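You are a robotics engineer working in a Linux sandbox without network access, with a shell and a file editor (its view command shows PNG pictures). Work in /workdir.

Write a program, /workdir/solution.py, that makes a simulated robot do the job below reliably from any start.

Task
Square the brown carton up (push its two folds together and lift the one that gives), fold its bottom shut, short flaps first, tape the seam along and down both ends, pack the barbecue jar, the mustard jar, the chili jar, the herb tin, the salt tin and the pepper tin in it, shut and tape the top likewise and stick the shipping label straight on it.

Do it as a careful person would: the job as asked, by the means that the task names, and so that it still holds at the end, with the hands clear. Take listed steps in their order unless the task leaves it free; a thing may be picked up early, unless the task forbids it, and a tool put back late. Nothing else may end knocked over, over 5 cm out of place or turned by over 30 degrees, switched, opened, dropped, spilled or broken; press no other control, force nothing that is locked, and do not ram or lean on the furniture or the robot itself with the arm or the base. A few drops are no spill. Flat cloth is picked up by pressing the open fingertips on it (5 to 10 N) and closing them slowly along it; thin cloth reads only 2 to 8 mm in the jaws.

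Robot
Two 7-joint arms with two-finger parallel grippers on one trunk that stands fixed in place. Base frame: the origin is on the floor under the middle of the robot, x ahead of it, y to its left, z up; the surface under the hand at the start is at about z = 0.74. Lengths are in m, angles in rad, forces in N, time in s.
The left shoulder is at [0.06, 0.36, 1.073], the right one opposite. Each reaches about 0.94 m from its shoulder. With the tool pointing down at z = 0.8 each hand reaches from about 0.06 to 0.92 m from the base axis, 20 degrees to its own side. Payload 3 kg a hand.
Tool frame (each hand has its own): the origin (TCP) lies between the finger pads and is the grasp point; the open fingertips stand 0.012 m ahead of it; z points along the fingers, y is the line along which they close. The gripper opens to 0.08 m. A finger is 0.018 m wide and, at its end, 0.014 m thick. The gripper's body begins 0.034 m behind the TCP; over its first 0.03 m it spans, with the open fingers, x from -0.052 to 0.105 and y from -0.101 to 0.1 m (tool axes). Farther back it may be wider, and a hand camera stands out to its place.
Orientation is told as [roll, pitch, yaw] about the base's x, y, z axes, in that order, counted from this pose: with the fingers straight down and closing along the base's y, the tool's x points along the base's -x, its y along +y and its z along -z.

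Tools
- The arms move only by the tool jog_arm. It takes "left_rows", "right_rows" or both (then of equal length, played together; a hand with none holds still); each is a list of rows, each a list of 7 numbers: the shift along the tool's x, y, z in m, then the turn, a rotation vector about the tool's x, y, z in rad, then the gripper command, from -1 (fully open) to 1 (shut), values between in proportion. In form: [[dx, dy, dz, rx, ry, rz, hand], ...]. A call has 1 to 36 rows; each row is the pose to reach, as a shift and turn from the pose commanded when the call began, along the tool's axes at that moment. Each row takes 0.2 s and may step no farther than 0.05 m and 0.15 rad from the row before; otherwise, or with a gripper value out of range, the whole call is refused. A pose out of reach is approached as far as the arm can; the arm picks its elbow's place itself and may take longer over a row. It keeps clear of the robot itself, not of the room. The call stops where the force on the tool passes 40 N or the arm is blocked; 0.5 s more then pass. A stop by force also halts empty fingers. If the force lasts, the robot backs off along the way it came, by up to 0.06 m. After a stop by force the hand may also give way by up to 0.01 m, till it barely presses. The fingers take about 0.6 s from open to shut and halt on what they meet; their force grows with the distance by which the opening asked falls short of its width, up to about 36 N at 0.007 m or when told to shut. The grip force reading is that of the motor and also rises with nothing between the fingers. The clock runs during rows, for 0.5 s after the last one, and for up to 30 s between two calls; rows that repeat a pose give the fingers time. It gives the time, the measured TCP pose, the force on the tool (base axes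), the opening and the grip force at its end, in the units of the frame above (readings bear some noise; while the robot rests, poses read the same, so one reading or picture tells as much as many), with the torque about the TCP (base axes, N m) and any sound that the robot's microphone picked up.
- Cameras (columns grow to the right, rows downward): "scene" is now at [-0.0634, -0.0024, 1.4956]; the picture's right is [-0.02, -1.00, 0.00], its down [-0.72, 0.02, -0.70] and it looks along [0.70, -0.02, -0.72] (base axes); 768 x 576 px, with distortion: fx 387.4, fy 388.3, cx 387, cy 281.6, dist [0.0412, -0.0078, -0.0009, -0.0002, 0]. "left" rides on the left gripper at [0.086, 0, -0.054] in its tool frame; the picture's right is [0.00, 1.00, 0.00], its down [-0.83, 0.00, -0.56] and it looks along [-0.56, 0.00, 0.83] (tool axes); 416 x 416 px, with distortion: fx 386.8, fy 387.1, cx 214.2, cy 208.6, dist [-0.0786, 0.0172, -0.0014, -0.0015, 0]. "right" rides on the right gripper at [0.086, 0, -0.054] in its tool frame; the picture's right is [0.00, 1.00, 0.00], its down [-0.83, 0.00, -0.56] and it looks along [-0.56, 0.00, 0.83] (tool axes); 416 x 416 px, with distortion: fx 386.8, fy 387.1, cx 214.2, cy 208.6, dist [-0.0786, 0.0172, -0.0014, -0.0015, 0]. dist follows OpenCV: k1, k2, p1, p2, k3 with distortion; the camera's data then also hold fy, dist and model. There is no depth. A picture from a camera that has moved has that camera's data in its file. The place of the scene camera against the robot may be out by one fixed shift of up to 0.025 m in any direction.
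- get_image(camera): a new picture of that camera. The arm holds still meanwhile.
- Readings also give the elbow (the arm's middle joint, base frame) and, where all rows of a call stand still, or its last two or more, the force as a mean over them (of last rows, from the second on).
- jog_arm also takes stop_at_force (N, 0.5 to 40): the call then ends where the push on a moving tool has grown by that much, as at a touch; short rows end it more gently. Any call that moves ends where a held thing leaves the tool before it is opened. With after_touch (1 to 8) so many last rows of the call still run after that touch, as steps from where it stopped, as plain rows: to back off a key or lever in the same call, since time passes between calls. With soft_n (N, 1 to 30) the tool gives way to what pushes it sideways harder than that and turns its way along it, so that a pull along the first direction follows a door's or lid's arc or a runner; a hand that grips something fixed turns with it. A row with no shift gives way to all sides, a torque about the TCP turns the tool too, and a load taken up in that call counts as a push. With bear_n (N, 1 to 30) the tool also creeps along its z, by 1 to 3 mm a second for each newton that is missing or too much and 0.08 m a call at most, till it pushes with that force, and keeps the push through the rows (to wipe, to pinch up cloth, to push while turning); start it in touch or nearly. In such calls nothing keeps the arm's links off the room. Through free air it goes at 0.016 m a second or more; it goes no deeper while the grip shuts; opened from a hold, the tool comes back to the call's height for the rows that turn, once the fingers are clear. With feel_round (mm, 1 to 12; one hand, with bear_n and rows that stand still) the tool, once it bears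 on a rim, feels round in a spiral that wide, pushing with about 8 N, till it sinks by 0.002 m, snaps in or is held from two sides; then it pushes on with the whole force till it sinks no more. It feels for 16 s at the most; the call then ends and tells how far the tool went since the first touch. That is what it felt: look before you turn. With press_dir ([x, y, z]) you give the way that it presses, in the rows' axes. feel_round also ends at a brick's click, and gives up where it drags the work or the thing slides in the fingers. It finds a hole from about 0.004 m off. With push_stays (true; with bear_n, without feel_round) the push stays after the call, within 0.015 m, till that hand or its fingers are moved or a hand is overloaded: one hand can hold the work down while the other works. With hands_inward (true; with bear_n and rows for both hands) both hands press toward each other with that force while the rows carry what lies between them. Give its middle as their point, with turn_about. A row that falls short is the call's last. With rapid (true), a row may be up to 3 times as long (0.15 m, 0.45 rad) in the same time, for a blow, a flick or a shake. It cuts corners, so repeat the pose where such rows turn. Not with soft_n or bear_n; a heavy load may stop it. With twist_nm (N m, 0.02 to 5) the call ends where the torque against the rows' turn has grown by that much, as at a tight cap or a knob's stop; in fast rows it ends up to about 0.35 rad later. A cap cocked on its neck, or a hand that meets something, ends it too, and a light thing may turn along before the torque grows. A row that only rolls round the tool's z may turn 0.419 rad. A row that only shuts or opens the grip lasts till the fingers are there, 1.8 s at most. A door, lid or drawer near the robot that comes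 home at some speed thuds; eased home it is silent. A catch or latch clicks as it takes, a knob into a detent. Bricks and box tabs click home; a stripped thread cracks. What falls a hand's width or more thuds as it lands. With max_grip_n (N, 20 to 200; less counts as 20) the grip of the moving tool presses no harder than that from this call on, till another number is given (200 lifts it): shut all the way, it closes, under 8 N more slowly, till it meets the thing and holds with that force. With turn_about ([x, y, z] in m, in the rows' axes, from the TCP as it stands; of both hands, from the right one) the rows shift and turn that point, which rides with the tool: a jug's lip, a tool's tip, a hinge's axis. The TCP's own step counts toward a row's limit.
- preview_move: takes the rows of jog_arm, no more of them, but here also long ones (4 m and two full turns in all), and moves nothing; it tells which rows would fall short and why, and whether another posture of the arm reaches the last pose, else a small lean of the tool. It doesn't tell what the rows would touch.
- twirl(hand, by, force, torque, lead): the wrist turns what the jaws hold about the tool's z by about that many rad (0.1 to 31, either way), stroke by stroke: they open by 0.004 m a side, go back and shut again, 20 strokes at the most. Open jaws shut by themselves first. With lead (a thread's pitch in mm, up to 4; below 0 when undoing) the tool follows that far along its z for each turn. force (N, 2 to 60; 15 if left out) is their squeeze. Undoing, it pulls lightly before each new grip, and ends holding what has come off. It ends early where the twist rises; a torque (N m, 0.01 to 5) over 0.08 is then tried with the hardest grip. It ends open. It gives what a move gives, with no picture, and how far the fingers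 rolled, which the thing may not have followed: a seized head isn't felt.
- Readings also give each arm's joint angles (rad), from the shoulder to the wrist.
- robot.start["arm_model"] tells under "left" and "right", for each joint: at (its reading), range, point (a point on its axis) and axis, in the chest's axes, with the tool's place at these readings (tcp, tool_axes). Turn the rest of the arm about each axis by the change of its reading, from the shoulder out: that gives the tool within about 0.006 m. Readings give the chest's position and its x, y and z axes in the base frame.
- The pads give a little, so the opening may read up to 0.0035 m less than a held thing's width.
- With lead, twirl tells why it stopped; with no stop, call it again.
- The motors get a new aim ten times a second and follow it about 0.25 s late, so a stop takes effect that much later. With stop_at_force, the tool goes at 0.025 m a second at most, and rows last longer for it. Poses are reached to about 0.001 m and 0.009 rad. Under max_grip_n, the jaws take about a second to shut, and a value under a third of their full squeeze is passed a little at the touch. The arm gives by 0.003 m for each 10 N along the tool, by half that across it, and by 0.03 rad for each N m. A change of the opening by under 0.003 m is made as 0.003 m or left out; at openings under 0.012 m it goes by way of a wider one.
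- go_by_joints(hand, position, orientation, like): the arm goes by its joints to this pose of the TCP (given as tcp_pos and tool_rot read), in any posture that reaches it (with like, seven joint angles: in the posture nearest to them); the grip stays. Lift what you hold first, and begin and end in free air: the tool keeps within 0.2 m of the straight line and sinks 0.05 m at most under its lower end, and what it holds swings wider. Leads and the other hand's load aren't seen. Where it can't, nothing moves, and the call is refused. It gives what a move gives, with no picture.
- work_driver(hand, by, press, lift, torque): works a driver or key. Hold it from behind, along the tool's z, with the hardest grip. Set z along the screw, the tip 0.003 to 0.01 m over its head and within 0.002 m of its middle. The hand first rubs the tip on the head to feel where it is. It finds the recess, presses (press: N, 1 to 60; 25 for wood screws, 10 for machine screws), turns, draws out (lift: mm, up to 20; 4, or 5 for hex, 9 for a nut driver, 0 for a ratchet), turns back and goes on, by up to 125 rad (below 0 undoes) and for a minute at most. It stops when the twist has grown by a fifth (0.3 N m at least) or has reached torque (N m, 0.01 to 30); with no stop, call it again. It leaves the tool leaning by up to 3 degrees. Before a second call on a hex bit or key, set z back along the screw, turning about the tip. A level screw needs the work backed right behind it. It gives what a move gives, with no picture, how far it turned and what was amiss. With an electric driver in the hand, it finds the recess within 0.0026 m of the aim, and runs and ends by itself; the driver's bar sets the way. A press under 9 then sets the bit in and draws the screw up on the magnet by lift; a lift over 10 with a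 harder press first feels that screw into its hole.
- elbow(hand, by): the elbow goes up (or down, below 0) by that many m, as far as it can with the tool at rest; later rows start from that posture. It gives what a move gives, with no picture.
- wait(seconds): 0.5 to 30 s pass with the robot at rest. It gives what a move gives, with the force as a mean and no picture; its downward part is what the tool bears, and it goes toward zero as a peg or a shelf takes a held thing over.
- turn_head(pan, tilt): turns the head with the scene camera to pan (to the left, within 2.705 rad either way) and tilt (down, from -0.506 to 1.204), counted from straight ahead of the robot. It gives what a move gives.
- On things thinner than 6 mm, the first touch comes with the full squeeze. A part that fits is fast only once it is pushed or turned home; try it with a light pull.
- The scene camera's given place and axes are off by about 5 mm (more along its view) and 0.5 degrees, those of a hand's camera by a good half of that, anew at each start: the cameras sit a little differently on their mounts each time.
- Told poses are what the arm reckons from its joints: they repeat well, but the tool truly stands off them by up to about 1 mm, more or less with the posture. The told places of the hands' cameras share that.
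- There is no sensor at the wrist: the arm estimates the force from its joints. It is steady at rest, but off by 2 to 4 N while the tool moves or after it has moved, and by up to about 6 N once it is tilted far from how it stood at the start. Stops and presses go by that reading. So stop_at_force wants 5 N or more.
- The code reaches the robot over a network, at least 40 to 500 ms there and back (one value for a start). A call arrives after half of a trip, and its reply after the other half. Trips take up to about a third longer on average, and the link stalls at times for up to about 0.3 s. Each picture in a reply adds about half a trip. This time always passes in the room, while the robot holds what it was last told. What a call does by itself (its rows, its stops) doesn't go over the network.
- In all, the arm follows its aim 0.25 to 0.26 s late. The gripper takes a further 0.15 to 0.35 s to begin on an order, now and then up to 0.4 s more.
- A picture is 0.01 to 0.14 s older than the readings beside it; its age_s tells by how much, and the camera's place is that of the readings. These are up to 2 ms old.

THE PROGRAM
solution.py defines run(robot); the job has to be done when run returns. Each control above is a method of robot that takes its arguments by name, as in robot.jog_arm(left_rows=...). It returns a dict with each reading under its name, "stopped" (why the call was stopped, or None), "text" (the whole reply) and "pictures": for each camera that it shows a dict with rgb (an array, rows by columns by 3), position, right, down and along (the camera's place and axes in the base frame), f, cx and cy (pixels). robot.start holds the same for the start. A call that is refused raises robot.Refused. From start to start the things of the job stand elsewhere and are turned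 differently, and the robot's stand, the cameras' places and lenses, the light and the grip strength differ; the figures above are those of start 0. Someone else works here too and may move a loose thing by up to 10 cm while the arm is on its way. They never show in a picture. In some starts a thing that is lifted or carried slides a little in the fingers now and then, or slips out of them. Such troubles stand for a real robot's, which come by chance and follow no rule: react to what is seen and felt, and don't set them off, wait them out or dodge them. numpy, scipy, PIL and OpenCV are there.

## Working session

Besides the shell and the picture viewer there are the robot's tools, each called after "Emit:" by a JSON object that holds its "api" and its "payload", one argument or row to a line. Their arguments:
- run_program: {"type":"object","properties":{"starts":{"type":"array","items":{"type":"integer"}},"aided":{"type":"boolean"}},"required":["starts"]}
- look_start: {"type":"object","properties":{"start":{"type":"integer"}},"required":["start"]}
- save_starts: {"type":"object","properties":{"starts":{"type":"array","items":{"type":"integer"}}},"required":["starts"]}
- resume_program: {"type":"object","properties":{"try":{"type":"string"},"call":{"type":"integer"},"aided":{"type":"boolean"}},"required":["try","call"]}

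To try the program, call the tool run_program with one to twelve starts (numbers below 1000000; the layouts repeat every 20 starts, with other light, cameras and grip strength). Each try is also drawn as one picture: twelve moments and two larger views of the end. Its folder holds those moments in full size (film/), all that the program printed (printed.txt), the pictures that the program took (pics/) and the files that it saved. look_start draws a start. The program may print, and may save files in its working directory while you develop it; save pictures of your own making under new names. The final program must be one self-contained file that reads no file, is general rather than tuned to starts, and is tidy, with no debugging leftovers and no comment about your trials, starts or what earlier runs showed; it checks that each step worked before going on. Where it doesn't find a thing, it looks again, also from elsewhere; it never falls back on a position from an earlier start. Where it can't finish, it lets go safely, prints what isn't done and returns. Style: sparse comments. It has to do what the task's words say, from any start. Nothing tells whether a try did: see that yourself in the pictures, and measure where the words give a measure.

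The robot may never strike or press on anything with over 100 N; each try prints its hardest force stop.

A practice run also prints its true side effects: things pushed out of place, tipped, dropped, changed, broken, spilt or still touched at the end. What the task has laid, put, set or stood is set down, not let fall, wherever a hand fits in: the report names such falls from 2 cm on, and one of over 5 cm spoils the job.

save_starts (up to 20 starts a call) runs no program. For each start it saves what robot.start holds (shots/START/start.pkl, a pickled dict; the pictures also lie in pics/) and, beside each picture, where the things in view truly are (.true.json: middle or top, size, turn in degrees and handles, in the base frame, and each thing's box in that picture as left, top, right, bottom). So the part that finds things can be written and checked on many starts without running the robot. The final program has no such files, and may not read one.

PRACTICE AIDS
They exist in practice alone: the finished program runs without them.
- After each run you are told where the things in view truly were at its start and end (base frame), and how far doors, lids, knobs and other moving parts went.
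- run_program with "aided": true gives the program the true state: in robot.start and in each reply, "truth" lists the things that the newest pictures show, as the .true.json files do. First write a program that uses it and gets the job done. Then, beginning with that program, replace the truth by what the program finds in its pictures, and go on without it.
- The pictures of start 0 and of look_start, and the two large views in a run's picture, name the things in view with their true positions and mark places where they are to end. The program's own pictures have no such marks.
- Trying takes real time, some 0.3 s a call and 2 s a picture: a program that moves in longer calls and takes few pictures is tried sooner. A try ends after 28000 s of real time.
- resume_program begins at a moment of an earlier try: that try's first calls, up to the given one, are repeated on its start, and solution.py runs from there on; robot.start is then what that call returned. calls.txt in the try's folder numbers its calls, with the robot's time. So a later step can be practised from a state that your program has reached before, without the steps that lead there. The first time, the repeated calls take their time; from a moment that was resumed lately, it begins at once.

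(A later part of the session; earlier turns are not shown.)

```bash
cd /workdir && cat src/00_base.py src/10_bot.py src/20_poses.py
```

```text
"""Erects, tapes, packs, shuts and labels a carton with two arms."""
import math
from functools import partial
from itertools import product

import cv2
import numpy as np
from scipy.spatial.transform import Rotation, Slerp

HANDS = ("left", "right")
X, Y, Z = np.eye(3)
OUTWARD = {"left": Y, "right": -Y}
ELBOW = 0.2  # third joint of the plain posture
TOOL_DOWN = np.diag([-1.0, 1.0, -1.0])
OPEN, SHUT = 0.08, 0.0
TIP, PAD = 0.011, 0.009  # TCP to the finger's end; half a finger's width
HAND_POINTS = np.array([(x, y * s, z) for s in (1, -1) for x, y, z in (
    *((x, y, z) for x in (-0.01, 0.01) for y, z in ((0.038, 0.011), (0.052, 0.011), (0.064, -0.018))),
    *((x, y, -0.035) for x in (-0.025, 0.025) for y in (0.04, 0.07, 0.1)),
    (-0.052, 0.016, -0.045), (0.074, 0.02, -0.05), (0.108, 0.02, -0.05))])
WRIST_POINTS = np.array([(x, y, -0.2) for x in (-0.05, 0.05) for y in (-0.05, 0.05)])

TABLE = 0.74
CARD, FLAP, WALL = 0.0037, 0.083, 0.101
HALF_L, HALF_W = 0.12, 0.085  # the carton's inside
FOLD = HALF_L + HALF_W
UPRIGHT, UPTURNED = 0.1052, 0.1897  # height of the shut end that faces up
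ITEMS = {"barbecue jar": 0.074, "mustard jar": 0.074, "chili jar": 0.074,
         "herb tin": 0.058, "salt tin": 0.058, "pepper tin": 0.058}
ITEM_R = 0.025
STANDING, FLARED, OPENED = (0, 0, 0, 0), (-60, -60, 0, 0), (-60, -60, -67, -67)  # degrees inward: long, then short flaps
TUCKED, FOLDED, CLOSED = (-60, -60, 55, 55), (44, 44, 90, 90), (90, 90, 90, 90)
ROLLER, ROLLER_R = np.array([-0.1745, -0.034, 0.0]), 0.012  # from the grasp, which lies close to the gun's heavy head
GUN_MID, GUN_LEAN = 0.029, 15  # leaning pads span more of the handle
GUN_SAG = 0.0055  # half of what the roller sinks in a weak grip, till the handle meets the camera
GUN_TAIL, GUN_SPAN = -0.102, 0.289  # a grasp at the handle's end, and from there to the roller's rim
GUN_POINTS = np.array([(a, b, 0.03) for a, b in ((-0.117, 0), (-0.06, 0), (0, 0.03), (0, -0.03), (0.03, 0.065), (0.068, 0.08),
                                                 (0.11, 0.06), (0.09, -0.035), (0.175, -0.046), (0.187, -0.03))])
LABEL_L, LABEL_W, FEEDER = 0.114, 0.076, 0.075


class Trouble(Exception):
    pass


def vec(*a):
    return np.array(a, float)


def norm(v):
    return float(np.linalg.norm(v))


def unit(v):
    return np.asarray(v, float) / norm(v)


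def sin(deg):
    return math.sin(math.radians(deg))


def cos(deg):
    return math.cos(math.radians(deg))


def bearing(v):
    return math.degrees(math.atan2(v[1], v[0]))


def wrapped(deg):
    return (deg + 180) % 360 - 180


def turn(axis, deg):
    return Rotation.from_rotvec(unit(axis) * math.radians(deg)).as_matrix()


def rotvec(R):
    return Rotation.from_matrix(R).as_rotvec()


def axes(z, x):
    z = unit(z)
    x = unit(x - (x @ z) * z)
    return np.column_stack([x, np.cross(z, x), z])


def down(yaw=0.0):
    return turn(Z, yaw) @ TOOL_DOWN


def blend(keys, steps):
    """Tuples between the keys, no farther apart than steps; the first key is left out."""
    out = []
    for a, b in zip(keys, keys[1:]):
        a, b = np.array(a, float), np.array(b, float)
        n = max(1, math.ceil(np.max(np.abs(b - a) / steps) - 1e-6))
        out += [a + (b - a) * k / n for k in range(1, n + 1)]
    return out


class Place:
    """A frame over the table: d ahead along the heading (degrees), side to its left, z from the height top."""

    def __init__(self, x, y, heading=0.0, top=0.0, flaps=None, roll=0):
        self.x, self.y, self.heading = float(x), float(y), float(heading)
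        self.top, self.flaps, self.roll = top, flaps, roll
        self.xy = vec(x, y)
        self.d, self.side = vec(cos(heading), sin(heading), 0), vec(-sin(heading), cos(heading), 0)

    def at(self, s=0.0, l=0.0, z=0.0):
        return vec(self.x, self.y, TABLE + self.top + z) + s * self.d + l * self.side

    def world(self, points):
        return self.at() + points @ np.array([self.d, self.side, Z])

    def local(self, p):
        q = np.asarray(p, float)[..., :2] - (self.x, self.y)
        return q @ self.d[:2], q @ self.side[:2]

    def key(self):
        return self.x, self.y, self.heading

    def gap(self, other):
        return math.hypot(self.x - other.x, self.y - other.y)


class Arm:
    """Kinematics of one arm, in the base frame."""

    def __init__(self, start, hand):
        m = start["arm_model"][hand]
        chest, C = np.array(start["chest position"]), np.array(start["chest axes"]).T
        self.at, self.range = np.array(m["at"]), np.array(m["range"])
        self.point = np.array(m["point"]) @ C.T + chest
        self.axis = np.array([unit(C @ a) for a in m["axis"]])
        self.tcp = C @ m["tcp"] + chest
        self.tool = Rotation.from_matrix(C @ np.array(m["tool_axes"]).T).as_matrix()
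        self.cross = [np.cross(np.eye(3), a) for a in self.axis]

    def chain(self, q):
        R, t, points, lines = np.eye(3), np.zeros(3), [], []
        for p, a, K, d in zip(self.point, self.axis, self.cross, q - self.at):
            points.append(R @ p + t)
            lines.append(R @ a)
            S = np.eye(3) + math.sin(d) * K + (1 - math.cos(d)) * K @ K
            R, t = R @ S, R @ (p - S @ p) + t
        return R @ self.tcp + t, R @ self.tool, np.array(points), np.array(lines)

    def solve(self, p, R, q, rounds=40):
        """Joints for a pose, near q; the third one, which sets the elbow's place, stays as it is."""
        q = np.array(q, float)
        lo, hi = self.range.T + [[0.03], [-0.03]]
        lo[3] = 0.5  # a stretched elbow is singular
        for _ in range(rounds):
            pc, Rc, points, lines = self.chain(q)
            e = np.r_[p - pc, 0.3 * rotvec(R @ Rc.T)]
            if norm(e) < 3e-4:
                break
            J = np.vstack([np.cross(lines, pc - points).T, 0.3 * lines.T])
            W = np.clip(np.minimum(q - lo, hi - q) / 0.4, 0.02, 1) * (np.arange(7) != 2)
            dq = W * (J.T @ np.linalg.solve((J * W) @ J.T + 1e-4 * np.eye(6), e))
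            q = np.clip(q + dq * min(1, 0.3 / max(np.abs(dq).max(), 1e-9)), lo, hi)
        return q, norm(e)

    def margin(self, q):
        return np.min(np.minimum(q - self.range[:, 0], self.range[:, 1] - q))

    def unwind(self, q, elbow=ELBOW):
        """Postures of the same tool pose, from q on until the third joint is at elbow."""
        p, R = self.chain(q)[:2]
        way = [q]
        for third in np.linspace(q[2], elbow, math.ceil(abs(q[2] - elbow) / 0.1) + 1)[1:]:
            q, error = self.solve(p, R, q + vec(-1, 0, 1, 0, 0, 0, 0) * (third - q[2]), 15)
            if error > 0.002 or self.margin(q) < min(0.15, self.margin(way[0]) - 0.02):
                break
            way.append(q)
        return way

    def posture(self, p, R):
        def cost(q, e):
            return 100 * e + 0.3 * abs(q[4]) + 3 * max(0, 0.4 - self.margin(q))
        seeds = ((0, 0), (0, -2.2), (0, 1.6), (1.2, 0.6), (1.2, -1.8), (-1.2, 0.6), (-1.2, -1.8), (2.3, -1), (2.3, 1))
        return min((self.solve(p, R, [0.1, 0.2, ELBOW, 2.1, q5, 1.1, q7]) for q5, q7 in seeds), key=lambda r: cost(*r))[0]


class Bot:
    """Moves the hands through base-frame poses (position, axes, opening); a missing part stays as it is."""

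    def __init__(self, robot):
        self.robot, self.last = robot, robot.start
        self.arm = {h: Arm(robot.start, h) for h in HANDS}
        self.p, self.R, self.w = {}, {}, {h: self.width(h) for h in HANDS}
        self.sounds = ""
        self.sync(*HANDS)

    def call(self, name, **kw):
        reply = getattr(self.robot, name)(**kw)
        if "left_tcp_pos" in reply:
            self.last = reply
        self.sounds += "".join(line for line in reply["text"].splitlines() if "heard" in line)
        return reply

    def heard(self, sound):
        found, self.sounds = sound in self.sounds, ""
        return found

    def pos(self, h):
        return np.array(self.last[h + "_tcp_pos"], float)

    def rot(self, h):
        return Rotation.from_euler("xyz", self.last[h + "_tool_rot"]).as_matrix() @ TOOL_DOWN

    def joints(self, h):
        return np.array(self.last[h + "_joint angles"], float)

    def force(self, h):
        return np.array(self.last[h + "_contact_force"], float)

    def width(self, h):
        return self.last[h + "_grip_width"]

    def sync(self, *hands):
        for h in hands:
            self.p[h], self.R[h] = self.pos(h), self.rot(h)

    def wait(self, seconds):
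        self.call("wait", seconds=seconds)

    def play(self, paths, may_stop=False, **kw):
        """Runs one pose a row; tells whether the move was stopped."""
        n = max(map(len, paths.values()))
        paths = {h: list(path) + [path[-1]] * (n - len(path)) for h, path in paths.items()}
        for i in range(0, n, 36):
            rows = {h + "_rows": [[*(self.R[h].T @ (p - self.p[h])).tolist(), *rotvec(self.R[h].T @ R).tolist(),
                                   float(np.clip(1 - 2 * w / OPEN, -1, 1))] for p, R, w in path[i:i + 36]]
                    for h, path in paths.items()}
            reply = self.call("jog_arm", **rows, **kw)
            for h, path in paths.items():
                self.p[h], self.R[h], self.w[h] = path[i:i + 36][-1]
            if reply["stopped"] or "out of reach" in reply["text"]:
                self.sync(*paths)
                if not may_stop:
                    raise Trouble("a move fell short (%s)" % (reply["stopped"] or "out of reach"))
                return True
        return False

    def line(self, h, way, step, angle):
        p0, R0, w0 = self.p[h], self.R[h], self.w[h]
        rows = []
        for pose in way if isinstance(way, list) else [way]:
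            pose = pose if isinstance(pose, tuple) else (pose,)
            p, R, w = (new if new is not None else old for new, old in zip(pose + (None, None), (p0, R0, w0)))
            rv = rotvec(R0.T @ R)
            n = max(1, math.ceil(norm(p - p0) / step), math.ceil(norm(rv) / angle))
            rows += [(p0 + (p - p0) * k / n, R0 @ Rotation.from_rotvec(rv * k / n).as_matrix(), w) for k in range(1, n + 1)]
            p0, R0, w0 = p, R, w
        return rows

    def go(self, left=None, right=None, step=0.04, angle=0.13, **kw):
        """Straight lines to a pose or through a list of poses."""
        ways = {h: way for h, way in zip(HANDS, (left, right)) if way is not None}
        return self.play({h: self.line(h, way, step, angle) for h, way in ways.items()}, **kw)

    def shift(self, left=None, right=None, **kw):
        return self.go(*(None if by is None else self.p[h] + by for h, by in zip(HANDS, (left, right))), **kw)

    def grip(self, left=None, right=None, **kw):
        return self.go(*(None if w is None else [(None, None, w)] * 2 for w in (left, right)), **kw)

    def rise(self, z, hands=HANDS, **kw):
        low = {h: np.r_[self.p[h][:2], z] for h in hands if self.p[h][2] < z - 0.005}
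        if low:
            self.go(**low, **kw)

    def swing(self, h, p, R, w):
        """Rows on a straight line, turning the way the joints would."""
        arm = self.arm[h]
        q0, q1 = arm.unwind(self.joints(h))[-1], arm.posture(p, R)
        f = np.linspace(0, 1, 9)
        Rs = [self.R[h]] + [arm.chain(q0 + (q1 - q0) * s)[1] for s in f[1:-1]] + [R]
        stride = norm(p - self.p[h]) / 8 / 0.045
        cost = np.r_[0, np.cumsum([max(stride, norm(rotvec(a.T @ b)) / 0.14, 1e-3) for a, b in zip(Rs, Rs[1:])])]
        t = np.minimum(np.linspace(0, cost[-1], math.ceil(cost[-1]) + 1)[1:], cost[-1])
        turns = Slerp(cost, Rotation.from_matrix(Rs))(t).as_matrix()
        return [(self.p[h] + (p - self.p[h]) * s, Rk, w) for s, Rk in zip(np.interp(t, cost, f), turns)]

    def travel(self, left=None, right=None):
        """Through free air to poses that may be turned a long way; the hands keep apart while they turn."""
        goals = {h: (*goal, self.w[h])[:3] for h, goal in zip(HANDS, (left, right)) if goal is not None}

        def spread(p):
            lack = max(0.0, 0.3 - (p["left"][1] - p["right"][1]))
            return {h: p[h] + OUTWARD[h] * lack / len(goals) for h in goals} if lack > 0.01 else None

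        start, end = spread(self.p), spread({**self.p, **{h: goal[0] for h, goal in goals.items()}})
        if start:
            self.go(**start, may_stop=True)
        self.play({h: self.swing(h, end[h] if end else p, R, w) for h, (p, R, w) in goals.items()})
        for h in goals:
            self.settle(h)
        self.sync(*goals)
        self.go(**goals)

    def by_joints(self, h, p, R, q):
        self.call("go_by_joints", hand=h, position=p.tolist(), like=q.tolist(),
                  orientation=Rotation.from_matrix(R @ TOOL_DOWN).as_euler("xyz").tolist())
        self.sync(h)

    def settle(self, h, elbow=ELBOW, slack=4):
        """Brings an elbow that has drifted back, in short steps so that the tool stays put."""
        way, p, R = self.arm[h].unwind(self.joints(h), elbow), self.p[h], self.R[h]
        if len(way) > slack:
            for k in np.linspace(0, len(way) - 1, math.ceil((len(way) - 1) / 6) + 1)[1:]:
                self.by_joints(h, p, R, way[round(k)])

    def elbows_up(self):
        for h in HANDS:
            _, shoulder, _, elbow, wrist = self.arm[h].chain(self.joints(h))[2][:5]
            line = unit(wrist - shoulder)
            if unit(np.cross(line, elbow - shoulder)) @ unit(np.cross(line, Z)) < cos(25):
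                self.call("elbow", hand=h, by=0.3)

    def repose(self, h, p, R):
        self.by_joints(h, p, R, self.arm[h].posture(p, R))

    def bear(self, h, force, stays=False):
        """Presses straight down from a touch."""
        self.play({h: [(self.p[h], self.R[h], self.w[h])] * 4}, bear_n=force,
                  press_dir=(self.R[h].T @ -Z).tolist(), push_stays=stays)
        self.sync(h)


def raised(pose, by):
    return (pose[0] + Z * by, *pose[1:])


def moved(pose, by):
    return (pose[0] + by, *pose[1:])


def parked(hand):
    return vec(0.3, 0, 1.13) + OUTWARD[hand] * 0.5, down()


def fingers(tips, inward, lean, w=SHUT):
    """Fingers down, the camera outward, the hand leaning outward; tips is the middle of their ends."""
    R = axes(inward * sin(lean) - Z * cos(lean), -inward)
    return tips - R[:, 2] * TIP, R, w


def on_flap(hinge, inward, deg, r, lean, inside=False):
    """Shut fingers r from the hinge of a flap that is folded deg inward."""
    along, outer = Z * cos(deg) + inward * sin(deg), Z * sin(deg) - inward * cos(deg)
    R = fingers(hinge, inward, lean)[1]
    corner = PAD * abs(R[:, 0] @ outer)
    if inside:
        tips = hinge + r * along - outer * corner
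    elif deg >= -lean:
        tips = hinge + r * along + outer * (CARD + corner)
    else:  # the flap's edge rides on the fingers' side
        tips = hinge + FLAP * along + outer * CARD + R[:, 0] * PAD + R[:, 2] * (FLAP - r)
    return fingers(tips, inward, lean)


def hinges(box, kind):
    """Hinge and inward direction of the left hand's flap and of the right hand's."""
    if kind == "long":
        return [(box.at(0, s * HALF_W, -CARD), -s * box.side) for s in (1, -1)]
    return [(box.at(s * HALF_L, 0, -0.0072), -s * box.d) for s in (1, -1)]


def flap_arc(hinge, keys, inside=False):
    return [on_flap(*hinge, *k, inside) for k in [keys[0]] + blend(keys, (6, 0.01, 6))]


def closing(hinge, start, end):
    """A long flap's arc; the push is far from the hinge where it acts sideways."""
    return [on_flap(*hinge, deg, np.interp(deg, (-62, -10, 40), (0.068, 0.076, 0.056)), np.interp(deg, (-10, 40), (15, 42)))
            for deg in np.linspace(start, end, 2 + int(abs(end - start) / 6))]


def holding(box, deg):
    """The left hand, rolled to lay a finger on the near short flap and the end of its body on the far one.

    The finger follows the flap's arc by closing. Nearer to the hinge it bears harder, which keeps the empty carton from sliding."""
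    r, far = (0.053, 0.062) if box.top == UPTURNED else (0.072, 0.07)
    s, z = r * sin(deg) - HALF_L - CARD / 2, r * cos(deg) - 0.0045
    span = far - s
    roll = math.degrees(math.asin(0.048 / span))
    half = span * cos(roll) - 0.099
    R = fingers(box.at(), -box.side, 10)[1] @ turn(X, roll)
    return box.at(s, 0.049, z) - R @ (PAD, -half, TIP), R, 2 * half


def squaring(flat, deg, press=0.0, firm=1.0):
    """Both hands while the flat carton's walls stand at deg: the left one backs the fold that stays down."""
    u = -flat.side
    wall, out = u * cos(deg) + Z * sin(deg), u * sin(deg) - Z * cos(deg)
    squeeze = firm * np.interp(deg, [2, 6, 12, 25, 40, 80], [0.015, 0.015, 0.008, 0.004, 0.002, 0.0])
    fold = flat.at(0, FOLD - np.interp(deg, [2, 70], [0, 0.11]), CARD)

    lean = np.interp(deg, [42, 72], [0, 27])
    p, R, _ = fingers(fold + Z * (0.017 * sin(lean)), u, lean)
    p = p + R[:, 0] * PAD
    overlap = max((p + R @ corner - fold) @ out + CARD for corner in (vec(-PAD, 0, TIP), vec(-0.052, 0, -0.045)))
    left = p + u * (squeeze - (overlap / sin(deg) if deg > 50 else CARD * sin(deg))), R, 0.05

    lean = np.interp(deg, [20, 95], [8.6, 49])
    off = CARD * max(sin(lean), sin(deg - lean)) + 0.007 * max(0, sin(deg - lean - 90))
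    p, R, _ = fingers(fold + u * (2 * HALF_L - squeeze) + wall * (2 * HALF_W - press), -u, -lean)
    return left, (p + R[:, 0] * (PAD + off) + R[:, 2] * np.interp(deg, [2, 20], [0.0045, 0.006]), R, 0.05)


def pinching(middle, across, half, roll, tilt, w):
    """Level hands with their fingertips on opposite walls, wrists raised; across points from left to right."""
    poses = []
    for z in (across, -across):
        R = turn(across, roll) @ axes(z, Z) @ turn(Y, -tilt * cos(roll))
        poses.append((middle - z * (half + PAD * abs(sin(tilt * cos(roll)))) - R[:, 2] * TIP, R, w))
    return poses


def gun_pose(box, s, z, rise):
    """The gun with its roller at (s, z) over the seam and its handle rise degrees above the way back."""
    R = axes(box.side, Z * sin(rise) - box.d * cos(rise))
    return box.at(s, -GUN_SAG, z) - R @ ROLLER, R @ turn(Y, -GUN_LEAN), SHUT


def on_gun(gun, z, lean=GUN_LEAN):
    return gun.at(z=z), down(gun.heading) @ turn(Y, -lean)


def slot(name):
    """Jars stand in a row on the left, tins on the right; the middle ones come last."""
    k = list(ITEMS).index(name)
    return (-0.077, 0.077, 0.0)[k % 3], (0.044, -0.030)[k // 3]


def packing_lean(name):
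    """Over the left row the hand leans so that its camera clears the flap."""
    return -20 if slot(name)[1] > 0 else 0


def packing(box, name, depth):
    """The hand sets an item down; at the ends it rolls inward to clear the wall, and the item rights itself."""
    s, l = slot(name)
    roll = np.sign(s) * (12 if "jar" in name else 15)
    up = Z * cos(roll) - box.d * sin(roll)
    foot = box.at(s, l, (0.0072 if s else CARD) - box.top) + Z * 0.025 * abs(sin(roll))
    return foot + up * (ITEMS[name] - depth), axes(-up, box.side) @ turn(Y, -packing_lean(name))


def label_pose(p, heading, pitch, w):
    ahead = vec(cos(heading), sin(heading), 0)
    return p, axes(ahead * cos(pitch) - Z * sin(pitch), np.cross(Z, ahead)), w
```

```bash
cd /workdir && cat src/28_view.py src/29_shapes.py src/30_eyes.py
```

```text
# Log of red and of blue over green, with the table as white: under glare, in full; the tolerance; the brightness.
COLOURS = {"white": ((0.0, 0.03), (0.03, -0.04), 0.08, (0.5, 9)),
           "paper": ((0.0, 0.01), (-0.09, 0.08), 0.11, (0.62, 9)),
           "dark": ((0.02, 0.0), (-0.06, 0.1), 0.1, (0, 0.52)),
           "card": ((0.16, -0.23), (0.27, -0.42), 0.075, (0.05, 1.15)),
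           "tape": ((0.33, -0.5), (0.44, -0.85), 0.09, (0.2, 1.2)),
           "barbecue jar": ((0.2, 0.02), (0.6, -0.11), 0.11, (0.1, 0.66)),
           "mustard jar": ((0.2, -0.95), (0.26, -2.2), 0.13, (0.4, 9)),
           "chili jar": ((0.75, -0.03), (1.35, -0.35), 0.18, (0.35, 9)),
           "herb tin": ((-0.22, -0.13), (-0.68, -0.5), 0.14, (0.15, 1.1)),
           "salt tin": ((-0.2, 0.3), (-0.55, 0.65), 0.15, (0.25, 9))}
COLOURS["pepper tin"], COLOURS["red"] = COLOURS["dark"], COLOURS["chili jar"]


def lattice(*spans):
    return np.stack(np.meshgrid(*spans, indexing="ij"), -1).reshape(-1, len(spans)).astype(float)


def about(middle, reach, step):
    return middle + np.arange(-round(reach / step), round(reach / step) + 1) * step


def ring(s, l, z, r, degrees=range(0, 360, 15)):
    return np.array([(s + r * cos(a), l + r * sin(a), z) for a in degrees])


def whiteness(rgb):
    """The colour of the table, which is the brightest wide thing in view."""
    pixels = np.asarray(rgb, float).reshape(-1, 3)
    pixels = pixels[pixels[:, 2] >= np.percentile(pixels[:, 2], 75)]
    unclipped = pixels[pixels.max(axis=1) < 250]
    tint = np.median(unclipped if len(unclipped) > 500 else pixels, axis=0)
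    return tint * np.median(pixels[:, 2]) / tint[2]


class View:
    """One picture without its distortion; hidden holds the corners of convex things that block the sight."""

    def __init__(self, picture, white, shift, hidden=()):
        self.focal, self.centre = vec(picture["f"], picture["fy"]), vec(picture["cx"], picture["cy"])
        self.axes = np.array([picture[k] for k in ("right", "down", "along")], float)
        self.origin = np.array(picture["position"], float) + shift @ self.axes
        K = np.vstack([np.c_[np.diag(self.focal), self.centre], Z])
        rgb = np.asarray(picture["rgb"], np.float32)
        full = cv2.undistort(np.dstack([rgb, np.ones_like(rgb[..., 0])]), K, np.array(picture["dist"], float))
        self.rgb = cv2.GaussianBlur(full[..., :3], (0, 0), 0.8) / white.astype(np.float32) + 0.01
        self.tint = np.log(self.rgb[..., [0, 2]] / self.rgb[..., 1:2])
        self.seen = cv2.erode((full[..., 3] > 0.99) * (1 - self.cover(hidden)), np.ones((5, 5)), borderValue=0)
        self.layers, self.on_hand = {}, len(hidden) > 0

    def project(self, points):
        q = (points - self.origin) @ self.axes.T
        return q[..., :2] / np.maximum(q[..., 2:], 0.02) * self.focal + self.centre

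    def cover(self, parts):
        mask = np.zeros(self.rgb.shape[:2], np.uint8)
        for part in parts:
            cv2.fillConvexPoly(mask, cv2.convexHull(self.project(part).round().astype(np.int32)), 1)
        return mask

    def layer(self, colours):
        """How well each pixel has one of the colours, from 0 to 1."""
        if colours not in self.layers:
            light, likes = self.rgb.max(axis=2), []
            for name in colours.split(", "):
                a, b, tolerance, (low, high) = COLOURS[name]
                line, off = np.subtract(b, a), self.tint - a
                off = np.linalg.norm(off - np.clip(off @ line / (line @ line), 0, 1)[..., None] * line, axis=2)
                lit = np.clip(np.minimum(light - low, high - light) / 0.1 + 0.5, 0, 1) if low else np.clip((high - light) / 0.1 + 0.5, 0, 1)
                likes.append(lit / (1 + (off / np.hypot(tolerance, 0.01 / light)) ** 6))
            self.layers[colours] = np.max(likes, axis=0).astype(np.float32)
        return self.layers[colours]

    def pick(self, image, pixels):
        u, v = pixels.round().astype(int).T
        return image[np.clip(v, 0, image.shape[0] - 1), np.clip(u, 0, image.shape[1] - 1)].T

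    def read(self, colours, points):
        """The layer at points in space; NaN where they are out of sight."""
        pixels = self.project(points)
        return np.where(self.pick(self.seen, pixels), self.pick(self.layer(colours), pixels), np.nan)

    def outline(self, parts):
        """Points on the rim of what the parts cover, as weights of their corners, and the rim's outward normals."""
        corners, first, mixes, normals = self.project(np.vstack(parts)), 0, [], []
        for part in parts:
            hull = first + cv2.convexHull(corners[first:first + len(part)].astype(np.float32), returnPoints=False).ravel()
            first += len(part)
            for i, j in zip(hull, np.roll(hull, -1)):
                du, dv = corners[j] - corners[i]
                length = math.hypot(du, dv)
                n = math.ceil(min(length, 900) / 5) if length > 0.7 else 0
                mix = np.zeros((n, len(corners)))
                mix[:, j] = (np.arange(n) + 0.5) / max(n, 1)
                mix[:, i] = 1 - mix[:, j]
                mixes.append(mix)
                normals += [(dv / length, -du / length) for _ in range(n)]
        mix, normals = np.vstack(mixes), np.array(normals).reshape(-1, 2)
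        beside = mix @ corners + 2.5 * normals
        keep = self.pick(self.cover(parts) * self.seen, beside) == 0
        return mix[keep], normals[keep]

    def edges(self, colours, pixels, normals, reach):
        """How far along each normal the colour ends, and how clearly."""
        if not len(pixels):
            return np.zeros((2, 0))
        steps = np.arange(-reach - 4, reach + 5)
        u, v = (pixels[:, None] + steps[:, None] * normals[:, None]).astype(np.float32).transpose(2, 0, 1)
        like, seen, rgb = (cv2.remap(image, u, v, cv2.INTER_LINEAR) for image in (self.layer(colours), self.seen, self.rgb))
        drop = np.maximum(like[:, :-8] + like[:, 2:-6] - like[:, 6:-2] - like[:, 8:], 0) / 2 * seen[:, 8:] * seen[:, :-8]
        slope = np.linalg.norm(rgb[:, 2:] - rgb[:, :-2], axis=2)[:, 2:-2]
        k = np.argmax(drop * np.sqrt(slope[:, 1:-1]) / (1 + (steps[4:-4] / reach) ** 2), axis=1)
        rows = np.arange(len(k))
        a, b, c = (slope[rows, k + i] for i in range(3))
        return k - reach + np.clip((c - a) / np.maximum(2 * (2 * b - a - c), 1e-3), -1, 1), drop[rows, k]


def fit(views, colours, shape, start, spread, reaches=(24, 12, 6, 3)):
    """Changes the numbers of a shape till its outline lies on the colour's edges; also gives the share that does.

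    Two cameras disagree a little, so they may see it shifted opposite ways."""
    q = start = np.r_[start, 0.0, 0.0]
    spread = np.r_[spread, [0.003 if len(views) > 1 else 1e-6] * 2]
    for reach in np.repeat(reaches, 2):
        parts, trials = shape(*q[:-2]), np.vstack([q, q + np.diag(spread * 0.01)])
        corners = np.array([np.vstack(shape(*trial[:-2])) for trial in trials])
        rows = []
        for view, way in zip(views, (1, -1)):
            mix, normals = view.outline(parts)
            pixels = mix @ view.project(corners + way * trials[:, None, -2:] @ [X, Y])
            rates = ((pixels[1:] - pixels[0]) * normals).sum(axis=2).T / 0.01
            rows.append(np.column_stack([*view.edges(colours, pixels[0], normals, reach), view.pick(view.seen, pixels[0]), rates]))
        rows = np.vstack(rows)
        (gaps, clear, seen), rates, step = rows.T[:3], rows[:, 3:], np.zeros(len(q))
        for scale in (reach, reach / 2, reach / 4):
            weight = (seen * clear ** 2 / (1 + ((gaps - rates @ step) / scale) ** 2) ** 2 / scale ** 2)[:, None] * rates
            step = np.linalg.solve(weight.T @ rates + np.eye(len(q)), weight.T @ gaps + (start - q) / spread)
        q = q + step * spread
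    return q[:-2], seen @ ((clear > 0.3) & (abs(gaps - rates @ step) < 2)) / max(seen.sum(), 0.4 * len(seen), 10)


def filling(views, colours, parts, par=0.5):
    """By how many pixels the colours exceed the share par within the parts."""
    return sum(np.sum((view.layer(colours) - par) * view.seen * view.cover(parts)) for view in views)


def placed(spots, points):
    """The points of a thing for each of its spots (x, y, heading)."""
    (a, b, z), (c, s) = points.T, (f(np.radians(spots[:, 2:])) for f in (np.cos, np.sin))
    return np.stack([spots[:, :1] + a * c - b * s, spots[:, 1:2] + a * s + b * c, TABLE + z + 0 * c], -1)


def locate(marks, spots):
    """The best of the spots for marks of (view, colours, wanted or not, points), and its score up to 1."""
    scores = []
    for view, colours, wanted, points in marks:
        like = view.read(colours, placed(spots, points))
        scores.append(np.nan_to_num(like if wanted else 1 - like, nan=0.3).mean(axis=1))
    score = np.prod(scores, axis=0) ** (2 / len(marks))
    best = (score >= score.max() * 0.97) & (np.linalg.norm(spots[:, :2] - spots[score.argmax(), :2], axis=1) < 0.03)
    return Place(*spots[best].mean(axis=0)), float(score.max())


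def fit_at(views, colours, shape, place, rest, spread, reaches=(24, 12, 6, 3)):
    return fit(views, colours, shape, (*place.key(), *rest), (0.03, 0.03, 8, *spread), reaches)


def search(views, colours, shape, guess, rest=(), spread=(), reach=0.14, turns=30, margin=0.01):
    """Fits a shape of (x, y, heading, *rest) at the guess or, failing that, anywhere within reach of it."""
    near = fit_at(views, colours, shape, guess, rest, spread)
    if near[1] > 0.75:
        return near
    marks, parts = [], shape(*guess.key(), *rest)
    for view in views:
        mix, normals = view.outline(parts)
        some = slice(None, None, len(mix) // 40 + 1)
        for wanted, by in ((True, -margin), (False, margin)):
            points = mix[some] @ np.vstack(parts) + normals[some] @ view.axes[:2] * by
            marks.append((view, colours, wanted, np.column_stack([*guess.local(points), points[:, 2] - TABLE])))
    spots = lattice(about(guess.x, reach, margin), about(guess.y, reach, margin), about(guess.heading, turns, 10))
    far = fit_at(views, colours, shape, locate(marks, spots)[0], rest, spread, (12, 6, 3))
    return near if near[1] >= far[1] else far


PAD_OUTLINE = np.array([(x, y, 9.6) for x, y in ((8.2, 30), (8.2, -0.5), (0.2, -0.6), (-4, -0.5), (-7.6, 0.3), (-14, 2.8),
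                                                  (-29, 9.1), (-29, 40))]) / 1000  # as the hand's camera sees it
FINGER = lattice((-0.012, 0.012), (-0.001, 0.03), (-0.03, 0.013))
TABLE_DEPTH, TABLE_HALF = 0.7, 0.7


def both(half):
    return -half, half


def drum(s, z, r, half):
    """A cylinder that lies across the heading."""
    return np.vstack([ring(s, z, l, r)[:, [0, 2, 1]] for l in both(half)])


def item_shape(name, roll, x, y, heading):
    height = ITEMS[name]
    part = drum(0, ITEM_R, ITEM_R, height / 2 - 0.001) if roll else np.vstack([ring(0, 0, z, ITEM_R) for z in (0.003, height)])
    return [Place(x, y, heading).world(part)]


def flat_shape(x, y, heading):
    return [Place(x, y, heading).world(lattice(both(0.1362), both(FOLD - 0.002), (0.001, 0.0115)))]


def walls(*along):
    """Corners of the four walls, which meet at their inner faces."""
    return np.vstack([lattice(both(HALF_L + a), both(HALF_W + CARD - a), along) for a in (0, CARD)])


def tube_shape(x, y, heading, lean):
    l, z, s = walls(*both(0.1362)).T
    return [Place(x, y, heading).world(np.c_[s, l + z * sin(lean), z + HALF_W + CARD])]


def box_shape(top, x, y, heading, skew, *flaps):
    """The flaps are the left and the right long one, then the far and the near short one."""
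    parts = [walls(-top, -0.003)]
    long, short = (HALF_W, 0.002, HALF_L - 0.0025), (HALF_L, 0.0062, HALF_W - 0.0025)
    for inward, (off, below, half), deg in zip((-Y, Y, -X, X), (long, long, short, short), flaps):
        frame = [Z * cos(deg) + inward * sin(deg), Z * sin(deg) - inward * cos(deg), np.cross(Z, inward)]
        parts.append(lattice((0, 0.0857), both(CARD / 2), both(half)) @ frame - inward * (off + CARD / 2) - Z * below)
    return [Place(x, y, heading, top).world(part + part[:, 1:2] * X * sin(skew)) for part in parts]


def gun_shape(roll, x, y, heading):
    """The handle and the roll's hub, most of which is hidden on the gun's other side; on an edge, the handle and the roll."""
    if roll % 180:
        handle, slope = lattice((-0.117, 0.01), both(0.016), (0, 0.021)), 0.17 if roll == 90 else 0.39
        parts = [drum(0.062, 0.056, 0.054, 0.024), handle + (handle[:, :1] + 0.117) * Z * slope]
        parts += [drum(0.138, 0.149, ROLLER_R, 0.024)] * (roll == 270)
    elif roll == 180:
        parts = ring(0.0677, -0.026, 0.054, 0.0352, range(205, 336, 13)), lattice((-0.117, -0.004), both(0.0104), (0.008, 0.038))
    else:
        parts = ring(0.0677, 0.026, 0.058, 0.0352), lattice((-0.117, 0.01), both(0.0104), (0.014, 0.046))
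    return [Place(x, y, heading).world(part) for part in parts]


def handle_shape(x, y, heading):
    return [Place(x, y, heading).world(lattice(both(0.06), both(0.012), (0.012, 0.04)))]


def label_shape(z, x, y, heading):
    return [Place(x, y, heading).world(lattice(both(LABEL_L / 2), both(LABEL_W / 2), [z]))]


def table_shape(x, y, heading):
    return [Place(x, y, heading).world(lattice((0, TABLE_DEPTH), both(TABLE_HALF), (-0.025, 0)))]


def finger_shape(p, R, w, outline):
    return [p + (outline + Y * w / 2) * (1, s, 1) @ R.T for s in (1, -1)]


class Eyes:
    """Finds things in views; each finder gives None for a thing that it doesn't see."""

    def __init__(self, bot):
        self.bot = bot
        self.white, self.shifts = {}, {camera: [] for camera in ("scene", *HANDS)}

    def look(self, *cameras):
        return [self.view(camera) for camera in cameras]

    def view(self, camera, gauge=None):
        """The camera's true place is gauged on the outline of something known: a hand's on its open fingertips."""
        bot, hidden = self.bot, []
        picture = bot.call("get_image", camera=camera)["pictures"][camera]
        white, shifts = self.white.setdefault(camera, whiteness(picture["rgb"])), self.shifts[camera]
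        if camera in HANDS:
            pose = bot.pos(camera), bot.rot(camera), bot.width(camera)
            hidden = finger_shape(*pose, FINGER)
            if pose[2] > 0.074 and len(shifts) < 9:
                gauge = "dark", finger_shape(*pose, PAD_OUTLINE), (0.004, 0.004, 0.006)
        if gauge:
            colours, parts, spread = gauge
            raw = View(picture, white, np.zeros(3))
            shift, share = fit([raw], colours, lambda *by: [part - by @ raw.axes for part in parts], (0, 0, 0), spread)
            if share > 0.3 and norm(shift / spread) < 4:
                shifts.append((share, *shift))
        best = sorted(shifts)[len(shifts) // 2:] or [(0, 0, 0, 0)]
        return View(picture, white, np.median(best, axis=0)[1:], hidden)

    def gauged_scene(self, flat):
        return self.view("scene", ("card", flat_shape(*flat.key()), (0.012, 0.012, 0.012)))

    def table(self, views, guess):
        q, share = search(views, "white", table_shape, guess, reach=0.2, turns=20, margin=0.02)
        return Place(*q) if share > 0.25 else None

    def flat(self, views, guess):
        q, share = search(views, "card", flat_shape, guess, reach=0.3, turns=40, margin=0.02)
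        return Place(*q) if share > 0.5 else None

    def tube(self, views, guess):
        q, share = search(views, "card", tube_shape, guess, [0], [8])
        return Place(*q[:3]) if share > 0.45 and abs(q[3]) < 15 else None

    def box(self, views, guess):
        """Where the outline doesn't fit the flaps that are expected, other angles are tried for each."""
        def fitted(how, place, flaps):
            return how(views, "card, tape", partial(box_shape, guess.top), place, (0, *flaps), (2, *(15 if a < 88 else 1 for a in flaps)))

        def filled(q):
            return filling(views, "card, tape", box_shape(guess.top, *q))

        q, share = fitted(partial(search, turns=60), guess, guess.flaps)
        for k, deg in lattice(range(4), (-60, 0, 45, 90)) if share < 0.75 else ():
            other = fitted(fit_at, Place(*q[:3]), np.where(np.arange(4) == k, deg, q[4:]))
            if other[1] > share + 0.03 and filled(other[0]) > filled(q):
                q, share = other
        return Place(*q[:3], guess.top, q[4:]) if share > 0.55 else None

    def gun(self, views, guess, reach=0.16):
        q, share = search(views, "red", partial(gun_shape, 0), guess, reach=reach, turns=90)
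        return Place(*q) if share > 0.55 else None

    def dropped_gun(self, views, guess):
        """By its handle; the head is then tried at both ends of that, on each side and each edge."""
        handle, found = Place(*search(views, "red", handle_shape, guess, reach=0.3, turns=90)[0]), []
        for end, roll, askew in product((0, 180), (0, 90, 180, 270), (-15, 0, 15)):
            colours, heading = "red, tape, card" if roll % 180 else "red", handle.heading + end + askew
            start = Place(*(handle.xy + 0.06 * vec(cos(heading), sin(heading))), heading)
            q, share = fit_at(views, colours, partial(gun_shape, roll), start, (), (), (12, 6, 3))
            if share > 0.55:
                found.append((filling(views, colours, gun_shape(roll, *q), 0.25), Place(*q, roll=roll)))
        return max(found, key=lambda f: f[0])[1] if found else None

    def label(self, views, guess, z=FEEDER, reach=0.16):
        q, share = search(views, "paper", partial(label_shape, z), guess, reach=reach, turns=50, margin=0.008)
        return Place(*q) if share > 0.5 else None

    def leaflet(self, views, guess):
        """By the pattern of its nine drawings; gives the middle of its lower edge."""
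        drawings = np.vstack([lattice((0.156, 0.055, -0.05), (0.226, 0.139)), (-0.154, 0.228), (0.107, 0.05), (-0.1, 0.05)])
        paper = np.vstack([lattice((0.205, 0.106, 0.002, -0.102, -0.2), (0.226,)), lattice((0.205, -0.115, -0.155, -0.195), (0.139,)),
                           lattice((0.18, 0.03, -0.025, -0.18), (0.03, 0.07)), lattice((0.16, 0.055), (0.093, 0.183))])
        drawings = (drawings[:, None] + lattice(both(0.014), both(0.01))).reshape(-1, 2)
        l, up = np.vstack([drawings, paper, paper]).T
        bright = np.arange(len(l)) >= len(drawings)
        spots = lattice(about(guess.x, 0.2, 0.008), about(guess.y, 0.3, 0.008), about(guess.heading, 24, 4))
        view = views[0]
        blue = view.pick(view.rgb[..., 2], view.project(placed(spots, np.c_[up * sin(30), l, up * cos(30)])))
        match = (blue[:, bright].mean(axis=1) - blue[:, ~bright].mean(axis=1)) * bright.std() / (blue.std(axis=1) + 0.01)
        return Place(*spots[match.argmax()]) if match.max() > 0.75 else None

    def item(self, views, name, spots, base=0.0):
        """By its lid, at one of the spots; the lid's far rim tells it from the body, which has the same colour."""
        view, z = views[0], base + ITEMS[name]
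        away = np.degrees(np.arctan2(*(spots - view.origin[:2]).T[::-1]))
        lid = np.vstack([ring(0, 0, z, 0.019, range(0, 360, 30)), ring(0, 0, z, 0.008, range(0, 360, 90))])
        place, score = locate([(view, name, True, lid), (view, name, False, ring(0, 0, z, 0.032, range(-105, 106, 15)))], np.c_[spots, away])
        q, share = fit([view], name, lambda x, y: [ring(x, y, TABLE + z, 0.0247)], (place.x, place.y), (0.005, 0.005), (6, 3))
        return Place(*q) if score > 0.55 and share > 0.3 else None

    def fallen_item(self, views, name, spots):
        """Standing, or lying with its lid to the left."""
        view, found = views[0], []
        blob = np.vstack([ring(0, 0, 0.045, r, range(0, 360, 30)) for r in (0.007, 0.016)])
        middle = locate([(view, name, True, blob), (view, name, False, ring(0, 0, 0.03, 0.065))], np.c_[spots, 0 * spots[:, 0]])[0]
        for roll, heading in [(0, 0)] + [(90, heading) for heading in range(0, 180, 30)]:
            shape = partial(item_shape, name, roll)
            q, share = search(views, name, shape, Place(middle.x, middle.y, heading), reach=0.025, turns=10, margin=0.005)
            found.append((share if roll else share - 0.12, Place(*q, roll=roll)))
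        share, item = max(found, key=lambda f: f[0])
        if item.roll and self.lid_signs(view, name, item, -1) > self.lid_signs(view, name, item, 1):
            item = Place(item.x, item.y, item.heading + 180, roll=item.roll)
        return item if share > 0.3 else None

    def lid_signs(self, view, name, item, way):
        """A jar's label lies toward its foot; a tin has a bright line all round below its lid."""
        near = math.degrees(math.atan2(view.origin[2] - TABLE, item.local(view.origin)[0]))
        arc = ring(0, ITEM_R, 0, ITEM_R, about(near, 70, 5))[:, [0, 2, 1]]
        lines = about(-0.018, 0.008, 0.002) if "jar" in name else about(0.015, 0.006, 0.0005)
        pixels = view.project(item.world(arc + way * lines[:, None, None] * Y))
        light = view.pick(view.rgb[..., 0 if name == "salt tin" else 2], pixels)
        return light.mean() if "jar" in name else np.percentile(light, 20, axis=1).max()

    def taped(self, view, box, line):
        """The share of a line along the seam where the colour differs from that of the card on both sides."""
        pixels = view.project(box.world(line + vec(-0.048, 0.048, -0.015, -0.007, 0.007, 0.015)[:, None, None] * Y))
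        colour = np.dstack([*view.pick(view.tint, pixels), 0.2 * np.log(view.pick(view.rgb[..., 1], pixels))])
        differs = np.linalg.norm(colour[2:, None] - colour[:2], axis=3).min(axis=1) > 0.08
        return np.mean((differs * view.pick(view.seen, pixels[2:])).sum(axis=0) >= 2)
```

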